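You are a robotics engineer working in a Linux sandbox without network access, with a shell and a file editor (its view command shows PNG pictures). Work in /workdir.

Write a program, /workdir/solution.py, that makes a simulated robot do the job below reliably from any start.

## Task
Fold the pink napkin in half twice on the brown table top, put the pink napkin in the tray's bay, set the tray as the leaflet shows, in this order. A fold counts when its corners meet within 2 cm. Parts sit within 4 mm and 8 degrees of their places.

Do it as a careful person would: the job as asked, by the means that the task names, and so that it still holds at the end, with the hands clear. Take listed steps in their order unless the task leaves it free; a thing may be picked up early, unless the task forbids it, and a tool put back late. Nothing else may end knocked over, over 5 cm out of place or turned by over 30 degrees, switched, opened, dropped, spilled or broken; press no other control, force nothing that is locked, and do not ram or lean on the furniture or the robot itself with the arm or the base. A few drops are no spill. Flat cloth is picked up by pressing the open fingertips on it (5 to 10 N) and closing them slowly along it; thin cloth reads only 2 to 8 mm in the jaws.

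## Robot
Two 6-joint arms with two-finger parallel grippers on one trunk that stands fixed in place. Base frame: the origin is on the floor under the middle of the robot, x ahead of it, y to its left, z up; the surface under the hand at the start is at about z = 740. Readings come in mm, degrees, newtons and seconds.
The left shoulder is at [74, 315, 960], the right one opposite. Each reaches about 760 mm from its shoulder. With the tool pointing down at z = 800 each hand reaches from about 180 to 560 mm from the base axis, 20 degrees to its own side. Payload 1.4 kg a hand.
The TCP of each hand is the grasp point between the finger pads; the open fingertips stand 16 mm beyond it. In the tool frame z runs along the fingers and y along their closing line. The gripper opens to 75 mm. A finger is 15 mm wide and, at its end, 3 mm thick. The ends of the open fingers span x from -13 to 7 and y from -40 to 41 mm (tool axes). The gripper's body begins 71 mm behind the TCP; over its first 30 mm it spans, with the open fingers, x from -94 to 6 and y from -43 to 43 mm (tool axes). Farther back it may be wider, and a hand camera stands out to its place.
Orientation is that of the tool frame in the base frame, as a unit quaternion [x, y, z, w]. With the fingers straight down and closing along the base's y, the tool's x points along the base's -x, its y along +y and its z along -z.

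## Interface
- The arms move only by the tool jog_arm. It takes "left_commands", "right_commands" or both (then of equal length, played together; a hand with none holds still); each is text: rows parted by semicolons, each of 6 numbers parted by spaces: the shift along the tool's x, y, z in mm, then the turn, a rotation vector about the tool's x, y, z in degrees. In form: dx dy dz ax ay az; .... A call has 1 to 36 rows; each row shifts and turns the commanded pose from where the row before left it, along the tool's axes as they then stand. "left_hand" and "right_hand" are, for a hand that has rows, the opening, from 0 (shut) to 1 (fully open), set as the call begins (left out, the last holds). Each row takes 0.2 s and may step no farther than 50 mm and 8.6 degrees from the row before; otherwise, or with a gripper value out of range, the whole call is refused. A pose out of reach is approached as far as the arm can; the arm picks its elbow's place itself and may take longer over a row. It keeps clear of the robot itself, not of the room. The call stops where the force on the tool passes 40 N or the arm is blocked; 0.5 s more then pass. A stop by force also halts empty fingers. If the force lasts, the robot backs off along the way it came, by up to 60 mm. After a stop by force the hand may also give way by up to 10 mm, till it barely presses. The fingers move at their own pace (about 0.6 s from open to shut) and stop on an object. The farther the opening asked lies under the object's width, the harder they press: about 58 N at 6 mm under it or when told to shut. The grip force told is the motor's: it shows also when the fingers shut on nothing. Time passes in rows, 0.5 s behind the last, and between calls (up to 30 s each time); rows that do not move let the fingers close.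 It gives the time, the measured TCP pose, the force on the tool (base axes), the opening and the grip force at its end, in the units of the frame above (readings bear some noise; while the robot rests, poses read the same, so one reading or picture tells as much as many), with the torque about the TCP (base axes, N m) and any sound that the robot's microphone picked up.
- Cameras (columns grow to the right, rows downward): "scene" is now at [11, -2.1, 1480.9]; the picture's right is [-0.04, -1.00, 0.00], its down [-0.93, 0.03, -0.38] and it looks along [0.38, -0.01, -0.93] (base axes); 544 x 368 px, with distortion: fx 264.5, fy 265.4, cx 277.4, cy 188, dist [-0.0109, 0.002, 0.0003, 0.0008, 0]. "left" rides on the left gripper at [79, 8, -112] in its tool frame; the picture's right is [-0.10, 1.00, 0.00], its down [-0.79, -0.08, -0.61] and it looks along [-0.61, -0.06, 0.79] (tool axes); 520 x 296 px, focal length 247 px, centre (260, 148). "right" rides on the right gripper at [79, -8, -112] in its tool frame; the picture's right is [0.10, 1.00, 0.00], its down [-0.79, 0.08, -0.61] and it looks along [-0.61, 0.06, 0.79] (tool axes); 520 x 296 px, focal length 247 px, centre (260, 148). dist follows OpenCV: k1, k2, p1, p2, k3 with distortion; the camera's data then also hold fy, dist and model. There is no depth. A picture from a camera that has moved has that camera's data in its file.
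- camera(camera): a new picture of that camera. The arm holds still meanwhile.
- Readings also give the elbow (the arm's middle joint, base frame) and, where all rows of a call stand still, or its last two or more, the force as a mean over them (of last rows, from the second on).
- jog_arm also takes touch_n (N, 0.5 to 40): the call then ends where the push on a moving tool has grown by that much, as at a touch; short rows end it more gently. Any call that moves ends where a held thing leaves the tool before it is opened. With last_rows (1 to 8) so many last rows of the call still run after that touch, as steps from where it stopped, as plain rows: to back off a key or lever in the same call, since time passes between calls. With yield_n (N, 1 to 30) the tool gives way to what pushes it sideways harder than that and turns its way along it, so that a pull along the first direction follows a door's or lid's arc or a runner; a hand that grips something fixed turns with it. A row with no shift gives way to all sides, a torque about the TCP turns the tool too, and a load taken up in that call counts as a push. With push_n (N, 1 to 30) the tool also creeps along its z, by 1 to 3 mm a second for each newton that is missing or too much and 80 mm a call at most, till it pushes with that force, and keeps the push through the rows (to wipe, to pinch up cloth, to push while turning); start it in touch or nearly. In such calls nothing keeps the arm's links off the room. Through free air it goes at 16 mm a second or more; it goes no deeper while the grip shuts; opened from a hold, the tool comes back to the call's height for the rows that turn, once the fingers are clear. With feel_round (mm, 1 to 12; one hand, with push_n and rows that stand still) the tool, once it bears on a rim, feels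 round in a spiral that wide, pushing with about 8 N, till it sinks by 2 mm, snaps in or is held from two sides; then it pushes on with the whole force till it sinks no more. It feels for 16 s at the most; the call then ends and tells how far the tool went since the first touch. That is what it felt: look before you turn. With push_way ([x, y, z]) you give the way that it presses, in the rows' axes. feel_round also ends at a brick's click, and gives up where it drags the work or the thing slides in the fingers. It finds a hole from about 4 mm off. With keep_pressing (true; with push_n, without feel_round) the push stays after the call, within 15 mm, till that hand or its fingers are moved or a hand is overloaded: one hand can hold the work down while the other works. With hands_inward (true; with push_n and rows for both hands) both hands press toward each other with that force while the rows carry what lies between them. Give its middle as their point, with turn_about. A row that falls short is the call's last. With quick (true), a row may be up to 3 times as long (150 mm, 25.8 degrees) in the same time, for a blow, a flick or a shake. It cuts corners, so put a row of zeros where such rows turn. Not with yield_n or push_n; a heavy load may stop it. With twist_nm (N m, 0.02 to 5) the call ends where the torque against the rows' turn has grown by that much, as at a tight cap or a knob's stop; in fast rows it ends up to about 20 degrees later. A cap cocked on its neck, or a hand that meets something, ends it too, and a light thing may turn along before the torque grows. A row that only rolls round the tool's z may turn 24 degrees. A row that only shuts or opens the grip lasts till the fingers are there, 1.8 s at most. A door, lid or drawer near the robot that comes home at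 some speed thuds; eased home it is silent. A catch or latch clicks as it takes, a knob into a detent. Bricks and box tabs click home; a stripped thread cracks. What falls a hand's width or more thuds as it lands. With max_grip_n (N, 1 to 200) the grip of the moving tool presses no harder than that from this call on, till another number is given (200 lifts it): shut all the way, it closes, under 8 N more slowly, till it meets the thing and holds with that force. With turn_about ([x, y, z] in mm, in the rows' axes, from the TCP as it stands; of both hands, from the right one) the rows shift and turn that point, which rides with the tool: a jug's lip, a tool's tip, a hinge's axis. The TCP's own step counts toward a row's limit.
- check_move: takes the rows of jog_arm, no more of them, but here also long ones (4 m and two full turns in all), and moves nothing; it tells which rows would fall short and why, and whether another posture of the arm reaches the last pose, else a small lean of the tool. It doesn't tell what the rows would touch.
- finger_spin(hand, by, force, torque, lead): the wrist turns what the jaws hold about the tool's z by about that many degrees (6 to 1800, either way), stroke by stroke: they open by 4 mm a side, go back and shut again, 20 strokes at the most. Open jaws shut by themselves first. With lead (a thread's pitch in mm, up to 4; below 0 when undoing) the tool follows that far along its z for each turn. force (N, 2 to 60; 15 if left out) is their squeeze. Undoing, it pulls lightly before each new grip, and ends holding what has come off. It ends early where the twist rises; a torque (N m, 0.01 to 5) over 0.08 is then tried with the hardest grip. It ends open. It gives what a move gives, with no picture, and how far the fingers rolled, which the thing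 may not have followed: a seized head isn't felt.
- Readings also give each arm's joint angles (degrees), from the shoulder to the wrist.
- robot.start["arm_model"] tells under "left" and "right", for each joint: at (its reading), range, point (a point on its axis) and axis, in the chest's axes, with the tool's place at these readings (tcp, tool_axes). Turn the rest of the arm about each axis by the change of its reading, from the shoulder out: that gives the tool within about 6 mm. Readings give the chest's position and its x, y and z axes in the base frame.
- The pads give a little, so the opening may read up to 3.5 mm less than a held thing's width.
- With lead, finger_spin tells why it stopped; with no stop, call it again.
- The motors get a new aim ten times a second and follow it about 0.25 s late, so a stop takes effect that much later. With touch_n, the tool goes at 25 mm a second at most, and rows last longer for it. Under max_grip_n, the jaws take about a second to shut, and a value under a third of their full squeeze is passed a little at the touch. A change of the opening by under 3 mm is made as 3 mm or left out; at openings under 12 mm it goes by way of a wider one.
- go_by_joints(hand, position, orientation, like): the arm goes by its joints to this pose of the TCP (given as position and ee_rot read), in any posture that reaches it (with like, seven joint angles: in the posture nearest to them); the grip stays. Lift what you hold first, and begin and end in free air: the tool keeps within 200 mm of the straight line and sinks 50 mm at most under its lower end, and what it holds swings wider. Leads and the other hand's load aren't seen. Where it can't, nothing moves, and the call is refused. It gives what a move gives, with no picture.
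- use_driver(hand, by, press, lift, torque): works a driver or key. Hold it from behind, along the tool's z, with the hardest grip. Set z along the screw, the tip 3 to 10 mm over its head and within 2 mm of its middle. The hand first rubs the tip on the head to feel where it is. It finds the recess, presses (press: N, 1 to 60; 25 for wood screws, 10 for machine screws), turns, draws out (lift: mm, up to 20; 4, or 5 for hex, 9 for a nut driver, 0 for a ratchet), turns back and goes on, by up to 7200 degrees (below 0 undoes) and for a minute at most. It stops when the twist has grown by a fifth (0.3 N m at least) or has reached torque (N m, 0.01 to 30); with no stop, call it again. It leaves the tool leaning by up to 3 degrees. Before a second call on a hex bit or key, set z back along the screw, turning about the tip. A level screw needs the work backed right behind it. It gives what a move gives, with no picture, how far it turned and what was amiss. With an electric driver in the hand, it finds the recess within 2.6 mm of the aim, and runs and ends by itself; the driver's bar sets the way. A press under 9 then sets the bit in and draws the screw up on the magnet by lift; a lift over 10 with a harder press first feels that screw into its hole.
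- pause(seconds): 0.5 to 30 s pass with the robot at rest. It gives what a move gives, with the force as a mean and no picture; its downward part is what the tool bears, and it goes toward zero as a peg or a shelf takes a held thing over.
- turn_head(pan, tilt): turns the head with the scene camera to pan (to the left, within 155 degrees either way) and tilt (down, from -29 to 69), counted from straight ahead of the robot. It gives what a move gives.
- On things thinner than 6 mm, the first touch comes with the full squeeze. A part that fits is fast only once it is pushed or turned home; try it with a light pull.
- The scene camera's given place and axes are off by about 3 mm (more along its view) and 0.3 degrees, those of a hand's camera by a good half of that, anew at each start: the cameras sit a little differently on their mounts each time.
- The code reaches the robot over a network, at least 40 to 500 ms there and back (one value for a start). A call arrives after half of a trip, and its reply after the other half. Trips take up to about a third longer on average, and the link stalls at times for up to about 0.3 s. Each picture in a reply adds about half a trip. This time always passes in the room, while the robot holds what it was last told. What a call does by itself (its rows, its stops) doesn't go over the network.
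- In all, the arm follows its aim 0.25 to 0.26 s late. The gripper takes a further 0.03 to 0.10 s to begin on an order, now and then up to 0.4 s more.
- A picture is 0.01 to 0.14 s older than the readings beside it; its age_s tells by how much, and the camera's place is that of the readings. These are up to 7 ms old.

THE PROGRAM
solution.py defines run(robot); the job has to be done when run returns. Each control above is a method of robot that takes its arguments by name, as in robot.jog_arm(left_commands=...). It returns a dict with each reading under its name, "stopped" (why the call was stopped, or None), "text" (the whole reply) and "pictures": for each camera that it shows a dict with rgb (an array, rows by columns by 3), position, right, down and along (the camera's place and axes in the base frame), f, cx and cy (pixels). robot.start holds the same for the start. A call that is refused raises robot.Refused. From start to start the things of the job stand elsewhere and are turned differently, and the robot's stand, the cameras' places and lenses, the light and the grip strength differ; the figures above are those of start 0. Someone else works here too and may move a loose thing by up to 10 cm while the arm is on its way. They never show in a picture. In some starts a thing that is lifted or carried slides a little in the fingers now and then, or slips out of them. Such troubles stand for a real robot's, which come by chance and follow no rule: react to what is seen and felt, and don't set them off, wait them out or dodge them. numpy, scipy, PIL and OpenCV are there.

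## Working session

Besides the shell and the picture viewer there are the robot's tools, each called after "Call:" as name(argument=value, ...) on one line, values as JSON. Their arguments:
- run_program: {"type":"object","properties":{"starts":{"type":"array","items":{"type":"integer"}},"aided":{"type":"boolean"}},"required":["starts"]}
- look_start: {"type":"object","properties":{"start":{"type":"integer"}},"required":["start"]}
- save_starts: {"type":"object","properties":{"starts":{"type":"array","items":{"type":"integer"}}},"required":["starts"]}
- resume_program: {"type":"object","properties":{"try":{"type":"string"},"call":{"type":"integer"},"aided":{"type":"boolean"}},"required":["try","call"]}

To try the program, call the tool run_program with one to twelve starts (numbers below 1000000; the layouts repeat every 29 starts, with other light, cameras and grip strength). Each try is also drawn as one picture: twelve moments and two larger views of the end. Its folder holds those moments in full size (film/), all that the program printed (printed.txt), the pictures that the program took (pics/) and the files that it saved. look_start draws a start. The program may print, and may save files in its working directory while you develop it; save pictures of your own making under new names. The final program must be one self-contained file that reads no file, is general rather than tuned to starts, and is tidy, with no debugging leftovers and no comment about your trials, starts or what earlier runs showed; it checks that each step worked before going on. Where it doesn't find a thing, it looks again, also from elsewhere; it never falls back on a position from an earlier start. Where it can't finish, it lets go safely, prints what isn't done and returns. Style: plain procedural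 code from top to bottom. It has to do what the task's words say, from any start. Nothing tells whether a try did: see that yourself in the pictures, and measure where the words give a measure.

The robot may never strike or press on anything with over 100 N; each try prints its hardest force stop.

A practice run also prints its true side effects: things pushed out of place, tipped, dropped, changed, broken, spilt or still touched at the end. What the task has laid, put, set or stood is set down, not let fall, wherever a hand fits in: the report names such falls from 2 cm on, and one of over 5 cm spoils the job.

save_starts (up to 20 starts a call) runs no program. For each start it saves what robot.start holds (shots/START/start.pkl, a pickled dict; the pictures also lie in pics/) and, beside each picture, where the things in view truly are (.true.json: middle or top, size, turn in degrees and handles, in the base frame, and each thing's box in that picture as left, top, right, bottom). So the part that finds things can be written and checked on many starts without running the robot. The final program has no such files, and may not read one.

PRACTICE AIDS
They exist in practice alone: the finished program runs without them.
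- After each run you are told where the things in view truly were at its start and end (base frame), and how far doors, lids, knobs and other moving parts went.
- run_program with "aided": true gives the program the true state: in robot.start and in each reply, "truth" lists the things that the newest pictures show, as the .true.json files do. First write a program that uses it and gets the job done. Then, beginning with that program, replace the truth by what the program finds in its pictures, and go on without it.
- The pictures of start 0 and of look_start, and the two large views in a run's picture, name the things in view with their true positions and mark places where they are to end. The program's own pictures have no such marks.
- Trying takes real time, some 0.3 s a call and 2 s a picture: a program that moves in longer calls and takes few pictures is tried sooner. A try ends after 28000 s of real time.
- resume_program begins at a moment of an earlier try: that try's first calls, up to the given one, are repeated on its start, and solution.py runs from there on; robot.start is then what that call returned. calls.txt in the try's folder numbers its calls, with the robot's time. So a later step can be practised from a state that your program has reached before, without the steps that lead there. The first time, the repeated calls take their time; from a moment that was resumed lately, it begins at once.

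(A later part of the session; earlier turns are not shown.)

```bash
cd /workdir/dev; cat src/50_parts.py src/60_main.py
```

```text
# ---------------------------------------------------------------- planning a grip

# How a thing is held: heights on its axis, angles of the hand to that axis, and how far toward the
# fingertips it sits, each with the best first. The second table serves to stand a lying thing up,
# the third to move it as it lies.
HOLDS = {'flute': ((64, 52, 44, 78, 95), (30, 20, 40, 10, 50, 0, 60), (0,)),
         'sleeve': ((42, 36), (30, 20, 40, 10, 0, 48, 55, 62), (0, 8)),
         'bottle': ((156,), (20, 10, 30, 0, 40, 50, 60, 70), (0,)),
         'vase': ((45, 36), (35, 45, 25, 15, 0, 55), (0,)),
         'rose': ((106,), (55, 50, 60, 65), (6,))}
RAISING = {'flute': ((60, 72), (50, 58, 42), (0,)), 'sleeve': ((28,), (50, 42, 58), (0,)),
           'bottle': ((72, 86), (62, 70, 54), (0,)), 'vase': ((38,), (50, 57, 42), (2,)),
           'rose': HOLDS['rose']}
SQUARE_ON = (88, -88, 103, -73, 73, -103, 118, -58, 58, -118, 133, -43, 43, -133)
ACROSS = {'flute': ((58, 72, 44), SQUARE_ON, (0,)), 'sleeve': ((22,), SQUARE_ON, (0,)),
          'bottle': ((62, 80), SQUARE_ON, (0,)), 'vase': ((30,), SQUARE_ON, (3,)),
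          'rose': ((62, 48, 30), (83, -83, 98, -68, 68, -98, 113, -53, 53, -113, 125, -40, 40, -125), (9,))}
SPINS = turn(Z, np.arange(0, 360, 10))
BACK_OFF = 85.0
HOVER = 17.0


def girth(kind, grip):
    """The opening with which the fingers hold a thing."""
    if kind == 'rose':
        return 2 * radius_at(kind, grip[2, 3])
    return 2 * radius_at(kind, grip[2, 3] + np.linspace(-12, 40 * abs(grip[2, 2]), 14)).max()


def grip_pose(height, angle, out):
    """The tool's pose in the frame of the thing that it holds."""
    return tool_pose([0, 0, height], 0, angle) @ shift([4, 0, -out])


def rim_shows(tools, grip, radius):
    """What share of the near rim of a hole below the load the hand's camera sees from each pose."""
    shares = []
    for pose in tools:
        eye, middle = carried(pose, CAMERA[None])[0], place_of(pose @ inv(grip)) + 20 * UP
        rim = middle + radius * level(heading(eye - middle) + np.linspace(-80, 80, 9))
        rays = carried(inv(raised(pose, 20 + HOVER)), rim) - CAMERA
        seen = in_sight(Record(pose=shift(eye + (20 + HOVER) * UP)), rim + UP)
        shares.append((seen & (np.arctan2(-rays[:, 0], rays[:, 2]) > np.radians(7.5))).mean())
    return np.array(shares)


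def best_poses(hand, thing, poses, grip, width, rises):
    """Tool poses for this grip on a thing at any of these poses, with their ratings and rooms."""
    tools = (poses[:, None] @ SPINS @ grip).reshape(-1, 4, 4)
    order = np.repeat(np.arange(len(poses)), len(SPINS))
    ends = tools, raised(tools, rises[-1]), tools @ shift([0, 0, -BACK_OFF])
    slack = np.min([leeway(hand, end) for end in ends], 0)
    usable = (slack > 3) & (tools[:, 2, 2] < -0.2) & (abs(tools[:, 2, 1]) < 0.35)
    tools, order, slack = tools[usable], order[usable], slack[usable]
    ways = [tools @ shift([0, 0, -back]) for back in (0, 25, 55, BACK_OFF)]
    ways += [raised(tools, rise) for rise in rises]
    room = clearance(hand, np.array(ways), width, but=[thing], table=13, fittings=10,
                     other=parking_pose(OTHER[hand])).min(0)
    twist = abs(joints_for(hand, tools)[:, 4:] - [90, 0]).sum(1)
    rating = np.minimum(room, 12) + 0.2 * np.minimum(room, 25) + 0.3 * np.minimum(slack, 12)
    return tools, rating - 0.02 * twist - 0.1 * order - 20 * abs(tools[:, 2, 1]), room


def plan_move(hand, thing, goals, holds, rise=25, hole=None):
    """The grip, and the tool poses at which to take a thing and to set it down at one of the goals."""
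    plans = []
    for choice in product(*map(enumerate, holds[thing.kind])):
        ranks, hold = np.transpose(choice)
        grip = grip_pose(*hold)
        held = load_balls(Record(kind=thing.kind, pose=inv(grip)))
        if held[held[:, 0] > -100, 2].min() < -67 or not len(goals):
            continue
        for spare in (24, 13):
            width = min(girth(thing.kind, grip) + spare, JAWS)
            takes, rating, room = best_poses(hand, thing, thing.pose[None], grip, width, [25])
            if room.max(initial=0) > 9:
                break
        if room.max(initial=0) < 3:
            continue
        puts, put_rating, put_room = best_poses(hand, thing, goals, grip, girth(thing.kind, grip) + 8, [rise / 2, rise])
        if put_room.max(initial=0) > 1:
            if hole:
                put_rating += 20 * np.minimum(rim_shows(puts, grip, hole), 0.8)
            plans.append(Record(hand=hand, grip=grip, width=width, take=takes[rating.argmax()],
                                goal=puts[put_rating.argmax()] @ inv(grip), room=room[rating.argmax()],
                                score=rating.max() + put_rating.max() - ranks @ [1.5, 1, 4] + 0.1 * spare))
    return max(plans, key=lambda plan: plan.score, default=None)


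def free_spots(thing, around, reach=100):
    """Places on the table near a point that are clear of everything else, the best first."""
    spots = cells(around[:2] - reach, around[:2] + reach, 25).reshape(-1, 3)
    gaps = [gap_to_edge(spots) + 20, gap_to_fittings(spots + 10 * UP)]
    gaps += [gap_to_thing(other, spots + 10 * UP) for other in WORLD.things if other is not thing]
    room = np.min(gaps, 0)
    stretch = np.maximum(spots[:, 0] - 560, 0)
    order = (norm(spots[:, :2] - around[:2], axis=1) + 1.5 * stretch - 5 * np.minimum(room, 90)).argsort()
    return spots[order][room[order] > 68]


def lying_poses(thing, spots):
    return np.array([lying_pose(thing.kind, spot, yaw) for spot in spots for yaw in range(0, 360, 30)])


def relay_point():
    """Where both hands reach."""
    return np.array([max(WORLD.table[0] - TABLE_HALF[0] + 120, 400), WORLD.tray[1, 3] + 270, TABLE])


# ---------------------------------------------------------------- taking and setting down

def load_pose(hand):
    return tool(hand) @ ARM[hand].load.pose


def foot(hand):
    return place_of(load_pose(hand))


def move_load(hand, poses, **options):
    follow({hand: np.array(poses) @ inv(ARM[hand].load.pose)}, free=False, **options)


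def lower(hand, aim, drop):
    """Let the tool down in small steps, in line with a pose, until something bears it."""
    height, lags = tool(hand)[2, 3], []
    while height > aim[2, 3] - drop:
        height -= 2.5
        follow({hand: [raised(aim, height - aim[2, 3])]}, free=False, onward=True)
        lags.append(tool(hand)[2, 3] - height)
        if lags[-1] > min(lags) + 4.5:
            break
    dbg('  lags', np.array(lags))  # DEV


def take(thing, plan):
    """Look at a thing from close by, take it and lift it a little."""
    hand, arm, before = plan.hand, ARM[plan.hand], thing.pose
    show_plan(thing, plan)  # DEV
    reach_for(hand, plan.take @ shift([0, 0, -BACK_OFF]), 3, max_grip_n=60, **{hand + '_hand': plan.width / JAWS})
    agree, thing.shown = refit([look(hand)], thing), np.inf
    dbg('confirm %.2f' % agree, place_of(thing.pose - before))  # DEV
    if agree < 0.3:
        raise Mishap('the %s is not where it was' % thing.kind)
    grip = thing.pose @ inv(before) @ plan.take
    lowest = carried(grip, hand_balls(plan.width)[:, :3])[:, 2].min() - TABLE - ground_at(place_of(grip)[None])[0]
    grip = raised(grip, max(0, 1 - lowest))
    glide(hand, grip @ shift([0, 0, -24]), 12, within=2)
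    if thing.kind == 'rose' and lowest < 5:
        glide(hand, raised(grip, 6), 5)
        lower(hand, grip, 14)
        follow({hand: [raised(tool(hand), 1)]}, free=False)
    else:
        glide(hand, grip, 5, free=upright(thing))
    open_to(hand, 0, 9)
    width = girth(thing.kind, plan.grip)
    dbg('gripped', arm.width, 'of', width)  # DEV
    if not max(2, width - 9) < arm.width < width + 6:
        raise Mishap('the fingers have missed the %s' % thing.kind)
    held = inv(tool(hand)) @ thing.pose @ inv(before) @ plan.take @ inv(plan.grip)
    held[1, 3] -= place_of(held @ shift([0, 0, plan.grip[2, 3]]))[1]
    arm.load = Record(kind=thing.kind, pose=held, thing=thing, width=arm.width)
    forget(thing)
    lifted = raised(tool(hand), 18)
    glide(hand, lifted, 5)
    settle({hand: lifted}, 4)


def fit_load(hand, views):
    """See how the load sits in the hand. It may slide between the pads and swing about their middle."""
    load, held = ARM[hand].load, load_pose(hand)
    pivot = tool(hand) @ turn(Y, np.degrees(np.arctan2(load.pose[0, 2], load.pose[2, 2])))
    fits = []
    for swing, slide in ((0, 0), (0, -14), (14, 0), (-14, 0), (28, 0), (-28, 0)):
        start = nudged(held, pivot, np.array([0, 0, slide, 0, swing, 0]))
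        pose, agree = fit_thing(views, load, start, [2.5, 1.2, 5, 1, 4, 1], pivot)
        fits.append((np.nan_to_num(agree) - 0.1 * bool(fits), pose))
        if fits[-1][0] > 0.5:
            break
    agree, pose = max(fits, key=lambda fit: fit[0])
    dbg('  load %.2f' % agree, len(fits), place_of(pose - held), 'tilt', np.degrees(np.arcsin(pose[:2, 2])))  # DEV
    if agree > 0.3:
        load.pose = inv(tool(hand)) @ pose


def let_go(hand, spare=10):
    """Open the fingers a little and draw them back."""
    arm = ARM[hand]
    open_to(hand, arm.width + spare, 5)
    backs = tool(hand) @ shift(np.arange(8, BACK_OFF + 4, 8)[:, None] * -UP)
    follow({hand: eased(hand, backs) if leeway(hand, backs).min() < 1 else backs}, free=False)
    renew_aim(hand)


def release(hand, pose, seat=None):
    """Leave the load at a pose and make sure that it stays there."""
    thing, ARM[hand].load = ARM[hand].load.thing, None
    follow({hand: [tool(hand)]}, free=False)
    thing.pose, thing.shown = pose, np.inf
    WORLD.things.append(thing)
    let_go(hand)
    view = look(hand)
    agree = refit([view], thing)
    tell_left(thing, pose, agree, seat)  # DEV
    if agree < 0.3 and seat is None:
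        raise Mishap('the %s has not stayed where it was put' % thing.kind)
    thing.shown = 0
    if seat is not None:
        thing.pose, thing.seat = pose, seat


def set_down(hand, goal):
    load = ARM[hand].load
    reach_for(hand, raised(goal, 16) @ inv(load.pose), 3)
    fit_load(hand, [look(hand)])
    glide(hand, raised(goal, 6) @ inv(load.pose), 3.5, free=False)
    lower(hand, goal @ inv(load.pose), 14)
    release(hand, goal)


def move_thing(thing, plan):
    take(thing, plan)
    set_down(plan.hand, plan.goal)


def plan_aside(thing, spots):
    """A plan to move a thing to one of these spots, standing or lying as it does."""
    if upright(thing):
        return plan_move('left', thing, shift(spots[:12]), HOLDS)
    return plan_move('left', thing, lying_poses(thing, spots[:12:2]), ACROSS)


def plan_closer(thing):
    """A plan to stand a thing, or else to lay it, where the right hand can take it."""
    spots = free_spots(thing, relay_point() - (0 if upright(thing) else np.array([30, 20, 0])))
    hands = sorted(SIDE, key=lambda hand: norm(middle_of(thing) - root(hand)))
    for hand in hands * (thing.kind != 'rose'):
        plan = plan_move(hand, thing, shift(spots[:3]), HOLDS if upright(thing) else RAISING)
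        if plan:
            return plan
    if upright(thing):
        return None
    grip, goals = grip_pose(*(values[0] for values in RAISING[thing.kind])), lying_poses(thing, spots[:12:2])
    rated = np.array([best_poses('right', thing, goal[None], grip, 60, [25])[1].max(initial=0) for goal in goals])
    goals = goals[np.argsort(-rated)[:min(14, (rated > 10).sum())]]
    return next(filter(None, (plan_move(hand, thing, goals, ACROSS) for hand in hands)), None)


def free_of_neighbour(thing):
    """Move the neighbour away that keeps the hands from a thing."""
    things = WORLD.things
    neighbours = [other for other in loose_things() if other is not thing and other.kind != 'block']
    for other in sorted(neighbours, key=lambda other: norm(middle_of(other) - middle_of(thing)))[:3]:
        forget(other)
        helps, WORLD.things = plan_closer(thing), things
        spots = free_spots(other, middle_of(other), 250)
        spots = spots[np.minimum(norm(spots - middle_of(thing), axis=1), norm(spots - relay_point(), axis=1)) > 170]
        plan = helps and plan_aside(other, spots)
        if plan:
            return move_thing(other, plan)
    raise Mishap('no hand can take the %s' % thing.kind)


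def clear_around_napkin(margin):
    """Move the parts that lie on the napkin, or stand this close beside it, farther off."""
    for _ in range(6):
        near, depth, width = napkin_frame(find_napkin())

        def gap(points):
            return gap_to_box(near, [-200, -width / 2, -99], [max(depth, 300) + 25, width / 2, 300], points)

        close = [thing for thing in loose_things() if thing.kind != 'block'
                 and gap(surface_points(thing)).min() < margin + {'rose': 12, 'bottle': 40}.get(thing.kind, 0)]
        for thing in sorted(close, key=lambda thing: (not upright(thing), gap(middle_of(thing)))):
            spots = free_spots(thing, middle_of(thing), 400)
            plan = plan_aside(thing, spots[(gap(spots) > margin + 85 + 30 * (thing.kind == 'bottle')) & (carried(inv(near), spots)[:, Y] > 0)])
            if plan:
                move_thing(thing, plan)
                break
        else:
            return


# ---------------------------------------------------------------- setting the tray

# The leaflet's steps: the thing, its hole, how high over the hole's floor it rests and enters,
# and by how much its rounded foot looks farther off than it is.
STEPS = [Record(kind=kind, hole=hole, rest=rest, rim=rim, beyond=beyond) for kind, hole, rest, rim, beyond in (
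    ('sleeve', 'sleeve', 0, 20, 2.1), ('bottle', 'sleeve', 4, 44, 0), ('vase', 'vase', 0, 20, 1.3),
    ('rose', 'vase', 4, 84, 0), ('flute', 'left flute', 0, 20, 1.2), ('flute', 'right flute', 0, 20, 1.2))]


def seat_pose(step, height):
    return WORLD.tray @ shift([HOLE_X, HOLES[step.hole][0], TRAY_FLOOR + height])


def sighting(view, point, across, along):
    """A point with the weight that a picture gives it: more across the line of sight than along it."""
    ray = unit(point - place_of(view.pose))
    return point, (np.eye(3) - np.outer(ray, ray)) / across ** 2 + np.outer(ray, ray) / along ** 2


def fuse(sightings):
    return np.linalg.solve(sum(weight for _, weight in sightings), sum(weight @ point for point, weight in sightings))


def find_mouth(view, step, mouth, across):
    """A sighting, if there is one, of the mouth that the right hand's load is to enter."""
    view = hide(view, [Record(kind=step.kind, pose=load_pose('right'))])
    if step.kind in step.hole:
        point, share = find_hole(hide(view, WORLD.things), mouth, HOLES[step.hole][1])
        dbg('  hole %.2f' % share, point - mouth)  # DEV
        return [sighting(view, point, across, 50)] * int(share > 0.14)
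    holder = next(thing for thing in WORLD.things if thing.kind == step.hole)
    pose, agree = fit_thing([view], holder, shift(mouth - step.rim * UP), [6, 6, 5, 0.7, 0.7, 0.7], shift(mouth))
    dbg('  holder', view.camera, '%.2f' % agree, place_of(pose @ shift(step.rim * UP)) - mouth)  # DEV
    return [sighting(view, place_of(pose @ shift(step.rim * UP)), across, 6)] * int(agree > 0.22)


def watch():
    """The left hand's picture of the right hand's load, shifted into agreement with the right hand."""
    view, load = look('left'), ARM['right'].load
    pose, agree = fit_thing([view], load, load_pose('right'), [6, 6, 6, 2, 4, 2], tool('right'))
    dbg('  watch %.2f' % agree, place_of(pose) - foot('right'))  # DEV
    view.pose = shift(place_of(tool('right') - pose @ inv(load.pose))) @ view.pose
    return view if agree > 0.3 else None


def run_up(goal, lead):
    """The joints stick, so come down on a pose from above, again and again until it is met.

    lead is how far the command has to lie beside the goal; gives what it has become.
    """
    for attempt in range(5):
        aim = shift(lead) @ goal
        move_load('right', [*line(load_pose('right'), raised(aim, 26), 10), *line(raised(aim, 26), aim, 4.5)])
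        miss = foot('right') - place_of(goal)
        dbg('  run up', miss)  # DEV
        if norm(miss[:2]) < 1.0 + 0.15 * attempt:
            break
        lead = lead - miss * [1, 1, 0.4] * (0.9 if attempt == 0 else 0.6)
    return lead


def wobble(aim, angle):
    """Rock the load round on its foot under a light push, so that it works its way into a hole."""
    centre = raised(aim, foot('right')[2] - aim[2, 3])
    swings = np.interp(np.arange(28), [-1, 3, 18, 27], [0, angle, angle, 0])[:, None] * level(45 * np.arange(28))
    ARM['right'].push = -2 * UP
    move_load('right', nudged(centre, centre, np.c_[0 * swings, swings]))
    ARM['right'].push = np.zeros(3)


def sink_in(step, mouth, aim):
    """Let the load down into a mouth, as long as it makes headway. Gives whether it is home."""
    for _ in range(3):
        lower('right', aim @ inv(ARM['right'].load.pose), step.rim - step.rest + 12)
        tell_depth('low', step, mouth, aim)  # DEV
        depth = mouth[2] - foot('right')[2]
        if depth > step.rim - step.rest - 5:
            return True
        wobble(aim, np.degrees(1.6 / radius_at(step.kind, 10)) * (step.kind != 'rose'))
        tell_depth('wob', step, mouth, aim)  # DEV
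        if mouth[2] - foot('right')[2] < depth + 2:
            break
    return False


def insert(step, spin):
    """Put the right hand's load into its place, turned by spin."""
    load, into_rail = ARM['right'].load, step.kind in step.hole
    mouth, ahead = place_of(seat_pose(step, step.rim)), level(heading((spin @ inv(load.pose))[:3, 2]))
    known, seen, felt, lead = [(mouth, np.eye(3) / 7 ** 2)], [], [], np.zeros(3)

    def over(point, height):
        return shift(point + height * UP) @ spin @ inv(load.pose)

    if not into_rail:
        reach_for('right', over(mouth - 90 * ahead, HOVER), 4)
        known += find_mouth(look('right'), step, mouth, 1.5)
    mouth = fuse(known)
    reach_for('right', over(mouth, HOVER + 3), 3)
    if not into_rail:
        peek('left', mouth + 10 * UP, 0, 45, distance=270, room=35, slant=22)
    for attempt in range(8):
        views = [look('right')]
        if not into_rail:
            views += filter(None, [watch()])
        fit_load('right', views)
        seen = find_mouth(views[-1], step, mouth, 0.4) or seen
        if len(known + seen) == 1:
            raise Mishap('the place for the %s is not to be seen' % step.kind)
        mouth = fuse(known + seen + felt)
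        tell_aim(step, mouth, ahead)  # DEV
        way = np.array([over(mouth, height) for height in (step.rest - step.rim, 0, 30)])
        if clearance('right', way, load.width, table=13, fittings=12).min() < -4:
            raise Mishap('the %s has swung too far in the fingers' % step.kind)
        if into_rail and attempt % 4 == 0:
            glide('right', over(mouth - 10 * ahead, 9), 4, free=False)
            lower('right', over(mouth - 10 * ahead, 0), 20)
            tell_depth('touch', step, mouth)  # DEV
            felt = [(foot('right'), np.outer(UP, UP) / 0.3 ** 2)]
            mouth = fuse(known + seen + felt)
        else:
            aim = shift(mouth + step.beyond * ahead) @ spin
            lead = run_up(raised(aim, 7), lead)
            if sink_in(step, mouth, shift(lead) @ aim):
                seat = seat_pose(step, step.rest)
                return release('right', seat, inv(WORLD.tray) @ seat)
        glide('right', raised(tool('right'), mouth[2] + HOVER - foot('right')[2]), 5, free=False)
        glide('right', over(mouth, HOVER), 5, within=4)
    raise Mishap('the %s does not go in' % step.kind)


def set_part(step):
    for _ in range(6):
        survey()
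        loose = [thing for thing in loose_things() if thing.kind == step.kind]
        if not loose:
            raise Mishap('the %s is not to be seen' % step.kind)
        thing = min(loose, key=lambda thing: thing.pose[1, 3])
        if thing.pose[1, 3] < relay_point()[1] + 120 and upright(thing) != (step.kind == 'rose'):
            plan = plan_move('right', thing, seat_pose(step, step.rest)[None], HOLDS, step.rim + 20,
                             HOLES[step.hole][1] if step.kind in step.hole else None)
            if plan and plan.room > 7:
                take(thing, plan)
                return insert(step, turn(Z, heading(plan.goal[:3, 0])))
        plan = plan_closer(thing)
        if plan:
            move_thing(thing, plan)
        else:
            free_of_neighbour(thing)
    raise Mishap('the right hand cannot take the %s' % step.kind)


# ---------------------------------------------------------------- the job

def put_aside(hand):
    """Set the load down on the table, at a spot where the hand has room."""
    load = ARM[hand].load
    if foot(hand)[2] < TABLE + 110 and ground_at(foot(hand)[None])[0]:
        glide(hand, raised(tool(hand), TABLE + 115 - 55 * (load.kind != 'rose') - foot(hand)[2]), 6, free=False)
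    spots = np.vstack([free_spots(load.thing, relay_point())[:4], free_spots(load.thing, foot(hand), 200)[:4]])
    for goals in [shift(spots)] * (load.kind != 'rose') + [lying_poses(load.thing, spots)]:
        tools, rating, _ = best_poses(hand, load.thing, goals, inv(load.pose), load.width + 8, [12, 25])
        if rating.max(initial=0) > 0:
            return set_down(hand, tools[rating.argmax()] @ load.pose)
    raise Mishap('there is no place for the %s' % load.kind)


def free_hands():
    """After a mishap: set down what is still held, and take both hands up."""
    for arm in ARM.values():
        arm.push = np.zeros(3)
        if arm.load and not holds_load(arm):
            arm.load = None
    for hand, arm in ARM.items():
        if arm.load:
            put_aside(hand)
        elif 1 < arm.width < 14 and arm.squeeze > 5 and fingertips(hand)[2] > TABLE + 50:
            glide(hand, raised(tool(hand), TABLE + 40 - fingertips(hand)[2]), 9, free=False)
    for hand, arm in ARM.items():
        if tool(hand)[2, 3] < TABLE + 220:
            let_go(hand, 16)
    park_both()


def persist(action, attempts=5):
    """Do a step, and try it again after a mishap."""
    for attempt in range(attempts):
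        try:
            if attempt:
                free_hands()
                survey(anew=attempt % 2 == 0)
            return action()
        except Mishap as mishap:
            print('A mishap: %s.' % mishap)
            dbg('MISHAP', mishap)  # DEV
            last = mishap
    raise last


def with_room(cloth_step):
    """A step on the napkin that clears more of the table wherever the hands lack room."""
    def action():
        for margin in (30, 55, 85):
            try:
                clear_around_napkin(margin)
                return cloth_step()
            except Crowded as crowded:
                dbg('CROWDED', margin)  # DEV
                last = crowded
        raise last
    return action


def get_ready():
    """Find everything on the table, and the errors of both arms."""
    start_arms(WORLD.robot.start)
    rise_from_start()
    for pan, tilt in ((0, 60), (-10, 64), (8, 56), (0, 67)):
        take_readings(WORLD.robot.turn_head(pan=pan, tilt=tilt))
        scene = look('scene')
        if find_fittings(scene):
            break
    else:
        raise Mishap('the tray is not to be seen')
    find_things([scene], [])
    for hand in SIDE:
        if not any(calibrate(hand, find_napkin()) for _ in range(3)):
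            raise Mishap('the %s camera does not agree with the head camera' % hand)
        if hand == 'left':
            survey(anew=True)


def run(robot):
    WORLD.robot = robot
    jobs = [('turn the napkin over', with_room(turn_napkin_over)), ('fold it', with_room(first_fold)),
            ('fold it again', second_fold), ('put it in the bay', put_napkin_in_bay)]
    jobs += [('set the ' + step.kind, lambda step=step: set_part(step)) for step in STEPS]
    done = 0
    try:
        get_ready()
        checkpoint(0)  # DEV
        for _, action in jobs:
            persist(action)
            done += 1
            checkpoint(done)  # DEV
    except Mishap as mishap:
        print('Stopped, because %s. Not done: %s.' % (mishap, ', '.join(name for name, _ in jobs[done:])))
    for _ in range(3):
        try:
            return free_hands()
        except Mishap as mishap:
            print('A mishap while letting go: %s.' % mishap)
```

```bash
cd /workdir/dev; cat src/20_plan.py src/30_vision.py
```

```text
# ---------------------------------------------------------------- shapes and free space

# The round things as (height, radius) from the foot up.
PROFILE = {
    'flute': [(0, 19), (20, 19), (65, 22.5), (85, 22.5), (118, 20.5)],
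    'sleeve': [(0, 30.3), (44, 30.3)],
    'bottle': [(0, 26), (95, 26), (130, 15.5), (146, 12.7), (168, 12.3), (171, 13.6), (184, 13.6)],
    'vase': [(0, 16), (48, 16), (70, 7.7), (84, 9.2)],
    'rose': [(0, 2.7), (100, 2.7), (108, 16.5), (116, 11)],
    'block': [(0, 39), (43, 39)],
}
# A finger's sections as (z, least x, thickness) in the tool frame.
FINGER = np.array([(16, -9, 3), (4, -17, 4.5), (-8, -27, 7), (-20, -40, 11), (-32, -55, 16),
                   (-44, -74, 22), (-56, -88, 24), (-68, -88, 24)], float)
# Middles of the balls that make up the wrist, in the knuckle's frame.
KNUCKLE = np.array([(-37, 0, 0), (-37, 0, 45), (0, 0, 35), (0, 0, 60)], float)
TABLE_HALF = np.array([370.0, 640.0])
# In the tray's frame, whose origin lies on the table under its middle.
TRAY_HALF, TRAY_FLOOR = np.array([140.0, 132.0]), 8.0
RAIL_FRONT, RAIL_TOP = 63.7, 28.0
HOLE_X = 101.9
HOLES = {'left flute': (102.0, 19.7), 'sleeve': (32.0, 30.7), 'vase': (-39.05, 16.73),
         'right flute': (-102.0, 19.7)}


def height_of(kind):
    return PROFILE[kind][-1][0]


def radius_at(kind, height):
    return np.interp(height, *np.transpose(PROFILE[kind]))


def finger_points(width, side):
    return np.array([(x, side * (width / 2 + out), z) for z, least, thick in FINGER
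                     for x in np.linspace(least, 6, int((6 - least) / 16) + 2)
                     for out in (0, thick)])


def hand_balls(width):
    """The gripper with its camera as balls (x, y, z, radius) in the tool frame."""
    balls = [(*point, 0) for side in (1, -1) for point in finger_points(width, side)]
    balls += [(x, y, -76, 14) for x in (-80, -56, -32, -8) for y in (-32, -11, 11, 32)]
    balls += [(-44, 0, z, 34) for z in (-105, -135)] + [(-44, 0, -166, 45)]
    balls += [(x, 0, -132, 9) for x in (0, 20, 40, 60)]
    balls += [(x, y, z, 11) for x, z in ((77, -127), (94, -114), (98, -120), (82, -133))
              for y in (-20, 0, 20)]
    return np.array(balls, float)


def load_balls(load):
    """What the hand holds as balls in the tool frame."""
    heights = np.linspace(0, height_of(load.kind), int(height_of(load.kind) / 20) + 2)
    points = [radius_at(load.kind, z) * level(angle) + z * UP
              for z in heights for angle in range(0, 360, 36)]
    return np.c_[carried(load.pose, np.array(points)), np.zeros(len(points))]


def gap_to_thing(thing, points):
    local = (points - place_of(thing.pose)) @ thing.pose[:3, :3]
    along = local[..., 2]
    aside = np.hypot(local[..., 0], local[..., 1]) - radius_at(thing.kind, along)
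    beyond = np.maximum(-along, along - height_of(thing.kind))
    return np.where((aside > 0) & (beyond > 0), np.hypot(aside, beyond), np.maximum(aside, beyond))


def gap_to_box(pose, low, high, points):
    local = (points - place_of(pose)) @ pose[:3, :3]
    return np.maximum(low - local, local - high).max(-1)


def gap_to_edge(points):
    """How far points lie within the table's top."""
    return (TABLE_HALF - abs(points[..., :2] - WORLD.table[:2])).min(-1)


def ground_at(points):
    """How high over the table a thing rests at these points."""
    local = carried(inv(WORLD.tray), points)
    on_tray = (abs(local[..., :2]) < TRAY_HALF).all(-1)
    return on_tray * np.where(local[..., 0] > RAIL_FRONT, RAIL_TOP, WORLD.bay_top / 2)


def gap_to_fittings(points):
    """Distance to the robot's base plate, the leaflet and the tray."""
    gaps = [gap_to_box(np.eye(4), [-200, -430, 850], [160, 430, 872], points),
            gap_to_box(WORLD.leaflet @ turn(Y, 36), [0, -215, -20], [200, 215, 335], points),
            gap_to_box(WORLD.tray, [*-TRAY_HALF, -9], [RAIL_FRONT, TRAY_HALF[1], WORLD.bay_top], points),
            gap_to_box(WORLD.tray, [RAIL_FRONT, -TRAY_HALF[1], -9], [*TRAY_HALF, RAIL_TOP], points)]
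    return np.min(gaps, 0)


def body_points(hand, poses, width, load=None):
    """Middles and radii of the balls that make up hand, load and forearm at each pose."""
    balls = hand_balls(width)
    if load is not None:
        balls = np.vstack([balls, load_balls(load)])
    elbow, wrist, knuckle, _ = chain(hand, joints_for(hand, poses))
    forearm = np.stack([place_of(wrist + share * (elbow - wrist)) for share in (0, 0.2, 0.4, 0.7)], -2)
    links = [carried(poses, balls[:, :3]), forearm, carried(knuckle, KNUCKLE)]
    return np.concatenate(links, -2), np.r_[balls[:, 3], np.full(4 + len(KNUCKLE), 43)]


def gap_between(first, second):
    """The least distance between two sets of balls."""
    (points, radii), (others, other_radii) = ((p[..., r > 0, :], r[r > 0]) for p, r in (first, second))
    spans = norm(points[..., :, None, :] - others[..., None, :, :], axis=-1)
    return (spans - radii[:, None] - other_radii).min((-1, -2))


def clearance(hand, poses, width=JAWS, load=None, but=(), table=0.0, fittings=0.0, other=None, slack=2):
    """Room around the arm at each pose. The table and the fittings count as that much farther.

    The other hand stands where it is, or at the poses given.
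    """
    points, radii = body_points(hand, poses, width, load)
    gaps = [points[..., 2] - TABLE + table, gap_to_fittings(points) + fittings]
    gaps += [gap_to_thing(thing, points) for thing in WORLD.things
             if not any(thing is one for one in but)]
    room = (np.min(gaps, 0) - radii).min(-1)
    elbow = place_of(chain(hand, joints_for(hand, poses))[0])
    upper_arm = root(hand) + np.array([[0, -60], [0, 0], [0.2, 0], [0.4, 0], [0.6, 0]]) @ np.stack([elbow - root(hand), 0 * elbow + UP], -2)
    room = np.minimum(room, gap_between((points[..., :-8, :], radii[:-8]), (upper_arm, np.full(5, 58))))
    other = tool(OTHER[hand]) if other is None else other
    if norm(place_of(poses) - place_of(other), axis=-1).min(initial=999) < 500:
        room = np.minimum(room, gap_between((points, radii), body_points(OTHER[hand], other, width)))
    return np.where(leeway(hand, poses) > slack, room, -99)


def route(hand, goal, room):
    """The shortest way, keeping low with a load, that leaves this much room."""
    arm, start = ARM[hand], tool(hand)
    ends = place_of(np.array([start, goal]))
    end_room = clearance(hand, np.array([start, goal]), arm.width, arm.load, table=12, slack=-99)
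    end_room = np.maximum(end_room, [-40, -8]) - 2
    rng = np.random.default_rng(len(WORLD.things))
    ways = [(0, [start, goal])]
    for spread in rng.uniform(0, 1, 1500):
        top = ends[:, 2].min() + rng.uniform(0, 300) * spread ** 0.5
        way = [start]
        for share, pose in zip((0, 0.5, 1), (start, line(start, goal, count=2)[0], goal)):
            point = place_of(pose) + rng.normal(0, (130 if share == 0.5 else 35) * spread, 3)
            point[2] = max(top, place_of(pose)[2])
            if arm.load is None and share != 0.5:
                pose = pose @ turn(Y, rng.normal(0, 25 * spread)) @ turn(Z, rng.normal(0, 25 * spread))
            way.append(shift(point - place_of(pose)) @ pose)
        way.append(goal)
        length = norm(np.diff(place_of(np.array(way)), axis=0), axis=1).sum()
        ways.append((length + 150 * spread + (4 * (top - ends[:, 2].min()) if arm.load else 0), way))
    for _, way in sorted(ways, key=lambda entry: entry[0]):
        if leeway(hand, np.array(way[1:])).min() < 2:
            continue
        path = lines(way, 16)
        from_ends = norm(place_of(path)[:, None] - ends, axis=-1)
        need = end_room + 0.12 * from_ends + np.clip(-10 - end_room, 0, 0.4 * from_ends)
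        need = np.minimum(room, need.min(1))
        if all((clearance(hand, path[k::4], arm.width, arm.load, table=12) >= need[k::4]).all()
               for k in range(min(4, len(path)))):
            return way
    return None


def travel(hand, goal, within=None, rooms=(25, 15, 8), **options):
    """Go to a pose around all that stands on the table, if there is a way."""
    for room in rooms:
        way = route(hand, goal, room)
        if way:
            follow({hand: lines(way, 18 if ARM[hand].load else 32)}, **options)
            if within:
                settle({hand: goal}, within)
            return True
    return False


def reach_for(hand, goal, within=2.0, **options):
    if not travel(hand, goal, within, **options):
        raise Mishap('the %s hand finds no way' % hand)


def parking_pose(hand):
    return tool_pose([230, 480 * SIDE[hand], 1020], 45 * SIDE[hand], 20)


def park(hand):
    """Take the hand up and out of the head camera's view."""
    if norm(place_of(tool(hand) - parking_pose(hand))) > 30:
        reach_for(hand, parking_pose(hand), None, rooms=(25, 15, 8, 0, -8))
        renew_aim(hand)


def park_both():
    for hand in sorted(SIDE, key=lambda hand: -tool(hand)[2, 3]):
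        park(hand)


def rise_from_start():
    """Before anything is known: straight up, then aside, high above the table."""
    ways = {}
    for hand in SIDE:
        start = tool(hand)
        high = tool_pose([*place_of(start)[:2], 1025], bearing(hand, place_of(start)) / 2, 20)
        ways[hand] = lines([start, high, parking_pose(hand)])
    follow(ways, left_hand=1.0, right_hand=1.0)
    for hand in SIDE:
        renew_aim(hand)


# ---------------------------------------------------------------- pictures

def camera_pose(view, errors):
    return true_pose(view.camera, view.joints, errors) @ shift(errors[9:]) @ view.mount


def project(view, points, pose=None):
    local = carried(inv(view.pose if pose is None else pose), points.reshape(-1, 3))
    flat = local[:, :2] / np.maximum(local[:, 2:], 1)
    flat = flat * (1 + view.bulge * np.minimum((flat ** 2).sum(1, keepdims=True), 3))
    return (flat * view.focal + view.centre).reshape(points.shape[:-1] + (2,))


def on_plane(view, pixels, height, pose=None):
    """Where the rays of these pixels meet a level plane."""
    pose = view.pose if pose is None else pose
    flat = (pixels - view.centre) / view.focal
    flat = flat / (1 + view.bulge * (flat ** 2).sum(-1, keepdims=True))
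    rays = flat @ pose[:3, :2].T + pose[:3, 2]
    return place_of(pose) + rays * (height - pose[2, 3]) / np.minimum(rays[..., 2:], -0.02)


def sample(image, pixels, outside=0.0):
    count = pixels.size // 2
    grid = np.resize(pixels.astype(np.float32), (count // 1000 + 1, 1000, 2))
    values = cv2.remap(image.astype(np.float32), grid, None, cv2.INTER_LINEAR,
                       borderMode=cv2.BORDER_CONSTANT, borderValue=(outside,) * 4)
    return values.reshape((-1,) + image.shape[2:])[:count].reshape(pixels.shape[:-1] + image.shape[2:])


def covered(view, point_sets, grow=0):
    """The mask of the convex hulls of these point sets."""
    mask = np.zeros(view.rgb.shape[:2], np.uint8)
    for points in point_sets:
        pixels = np.clip(project(view, points), -3000, 3000).round().astype(np.int32)
        cv2.fillConvexPoly(mask, cv2.convexHull(pixels), 1)
    return cv2.dilate(mask, np.ones((2 * grow + 1,) * 2, np.uint8)) > 0


def look(camera):
    """A picture with its camera's true pose and a mask of what the own fingers hide."""
    raw = WORLD.robot.camera(camera=camera)['pictures'][camera]
    pose = shift(raw['position'])
    pose[:3, :3] = np.transpose([raw['right'], raw['down'], raw['along']])
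    view = Record(camera=camera, rgb=np.asarray(raw['rgb'], np.float32), pose=pose,
                  focal=np.array([raw['f'], raw.get('fy', raw['f'])]),
                  centre=np.array([raw['cx'], raw['cy']]), bulge=raw.get('dist', [0])[0])
    view.hidden = np.zeros(view.rgb.shape[:2], bool)
    if camera in ARM:
        arm = ARM[camera]
        view.joints, view.mount = arm.joints, inv(chain(camera, arm.joints)[-1]) @ pose
        view.pose = camera_pose(view, arm.errors)
        fingers = [finger_points(arm.width, side) for side in (1, -1)]
        pieces = [points[abs(points[:, 2] - z) < 7] for points in fingers for z in FINGER[1:, 0] + 6]
        pieces.append(np.array(list(product((-88, 8), (-50, 50), (-62, -90)))))
        view.hidden = covered(view, [carried(tool(camera), points) for points in pieces], 5)
    for hand in set(SIDE) - {camera}:
        points, radii = body_points(hand, tool(hand), ARM[hand].width)
        depths = carried(inv(view.pose), points)[:, 2]
        mask = view.hidden.astype(np.uint8)
        for pixel, radius, depth in zip(project(view, points), radii + 7, depths):
            if depth > 40:
                cv2.circle(mask, tuple(int(v) for v in pixel), int(radius * view.focal[0] / depth), 1, -1)
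        view.hidden = mask > 0
    return view


def find_edges(view, image, pixels, normals, reach, blocked=None, rising=None):
    """Along each normal, where the image rises most steeply, and by how much a pixel.

    In an image of several planes any change counts, except at the pixels marked as rising.
    """
    steps = np.arange(-reach - 0.5, reach + 0.51, 0.25)
    spots = pixels[:, None] + steps[:, None] * normals[:, None]
    values = sample(image, spots)
    slopes = values[:, 4:] - values[:, :-4]
    if image.ndim == 3:
        slopes = np.where(rising[:, None], slopes.sum(-1), norm(slopes, axis=-1))
    best = slopes.argmax(1)
    good = sample(view.hidden if blocked is None else blocked, spots, 1.0).max(1) == 0
    good &= (best > 0) & (best < slopes.shape[1] - 1)
    return pixels + steps[2:-2][best, None] * normals, slopes.max(1) * good


def tints(view, blur=0.8):
    """Log ratios of red to green and of blue to green, and the log brightness."""
    logs = np.log(cv2.GaussianBlur(view.rgb, (0, 0), blur) + 4)
    return np.dstack([logs[..., 0] - logs[..., 1], logs[..., 2] - logs[..., 1], logs.mean(-1)])


# ---------------------------------------------------------------- the napkin's outline

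def true_tints(view):
    """Tints against the robot's own grey, which fills the foot of every picture."""
    colours = tints(view)
    return np.moveaxis(colours - np.median(colours[-30:, 200:320], (0, 1)), -1, 0)


def napkin_mask(view):
    red, blue, bright = true_tints(view)
    pink = (red + blue > 0.14) & (blue > -0.07) & (red > 0.07) & (red < 0.62) & (bright > 0.2) & ~view.hidden
    pink = cv2.morphologyEx(pink.astype(np.uint8), cv2.MORPH_OPEN, np.ones((3, 3)))
    count, labels, stats, _ = cv2.connectedComponentsWithStats(pink, connectivity=4)
    sizes = stats[1:, cv2.CC_STAT_AREA]
    return np.isin(labels, 1 + np.flatnonzero(sizes > max(150, 0.08 * sizes.max(initial=0))))


def napkin_edge(view):
    """Pixels along the napkin's outline, in order. Seen from the head, the arms may cross it."""
    mask = napkin_mask(view)
    contours = cv2.findContours(mask.astype(np.uint8), cv2.RETR_EXTERNAL, cv2.CHAIN_APPROX_NONE)[0]
    if not contours:
        return np.zeros((0, 2))
    pixels = np.vstack(contours)[:, 0].astype(float)
    rise = np.gradient(cv2.GaussianBlur(mask.astype(np.float32), (0, 0), 2))
    inward = unit(sample(np.dstack(rise[::-1]), pixels))
    image = cv2.GaussianBlur(view.rgb[..., 0] + view.rgb[..., 2], (0, 0), 0.7)
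    pixels, steep = find_edges(view, image, pixels, inward, 3)
    red, blue, _ = true_tints(view)
    on_wood = sample(red - blue, pixels - 3 * inward) > 0.17
    at_edge = gap_to_edge(on_plane(view, pixels, TABLE)) < 25
    return pixels[(steep > 0.35 * np.percentile(steep, 80) + 3) & (on_wood | at_edge | (view.camera in ARM))]


# ---------------------------------------------------------------- calibration

def outline_field(outline):
    """A function that gives the signed distance of points from a closed outline."""
    middle = outline.mean(0)[:2]
    mask = np.zeros((1400, 1400), np.uint8)
    cv2.fillPoly(mask, [((outline[:, :2] - middle) * 32 + 700 * 16).round().astype(np.int32)], 1, shift=4)
    field = cv2.distanceTransform(1 - mask, cv2.DIST_L2, 0) - cv2.distanceTransform(mask, cv2.DIST_L2, 0)
    field = cv2.GaussianBlur(field.astype(float) / 2, (0, 0), 4)
    return lambda points: map_coordinates(
        field, ((points[:, :2] - middle) * 2 + 700).T[::-1], order=1, mode='nearest')


def fit_errors(hand, views, outline):
    """Fit the arm's errors so that its views of the napkin agree with the head camera's.

    The head camera's outline is coarse, so it may swell as a whole and at each of some knots.
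    """
    field, middle, knots = outline_field(outline), outline.mean(0), np.arange(0, 360, 12)
    spread = np.r_[np.full(6, 3.0), 6, 6, 4, np.full(3, 1.7), 2.0, np.full(len(knots), 0.8)]

    def misses(guess):
        gaps = []
        for view in views:
            points = on_plane(view, view.edge, TABLE + 1.5, camera_pose(view, guess[:12]))
            swell = guess[12] + np.interp(heading(points - middle), knots, guess[13:], period=360)
            sharpness = 100 * (view.pose[2, 3] - TABLE) / ((points - place_of(view.pose)) ** 2).sum(1)
            gaps.append((field(points) - swell) * sharpness)
        return np.r_[np.concatenate(gaps), 0.4 * guess / spread]

    guess = np.zeros(len(spread))
    for scale in (10, 3, 1, 0.3):
        guess = least_squares(lambda g: soften(misses(g), scale, len(spread)), guess,
                              x_scale=spread, ftol=1e-3, max_nfev=25).x
    return guess[:12], 3 * np.median(abs(misses(guess)[:-len(spread)]))


def soften(misses, scale, priors=0):
    """Residuals whose squares give a Cauchy loss; the last ones, the priors, stay as they are."""
    soft = np.sign(misses) * scale * np.sqrt(np.log1p((misses / scale) ** 2))
    return np.where(np.arange(len(misses)) < len(misses) - priors, soft, misses)


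def peek(hand, target, yaw=0, pitch=5, roll=0, distance=360, room=45, slant=31):
    """A picture from about this side that has the target at a slant to the fingers."""
    tries = np.array(list(product((0, -20, 20, -45, 45), (0, 10, 20, 30, 45, -10), (0, 50, 100, 160, -40))))
    back = CAMERA + (distance + tries[:, 2:]) * turn(Y, -slant)[:3, 2]
    poses = tool_pose(target, bearing(hand, target) + yaw + tries[:, 0], pitch + tries[:, 1], roll) @ shift(-back)
    cost = abs(tries) @ [1, 1, 0.2]
    usable = (clearance(hand, poses) > room) & (leeway(hand, poses) > 7)
    for pose in poses[usable][cost[usable].argsort()][:3]:
        if travel(hand, pose, rooms=(room, 0.7 * room), **{hand + '_hand': 1.0}):
            return look(hand)
    return None


def calibrate(hand, outline):
    """Find the arm's errors from pictures of the flat napkin."""
    middle, views = (outline.max(0) + outline.min(0)) / 2, []
    for side in ((0, 5, 0), (45, 25, 0), (0, 35, 0), (-45, 25, 0), (0, 15, -60), (0, -15, 0), (0, 15, 60)):
        view = peek(hand, middle, *side)
        if view:
            view.edge = napkin_edge(view)[::3]
            views += [view] * (len(view.edge) > 40)
    if len(views) < 4:
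        return False
    ARM[hand].errors, miss = fit_errors(hand, views, outline)
    dbg('cal', hand, len(views), ARM[hand].errors, 'miss %.2f' % miss)  # DEV
    return miss < 1.5
```

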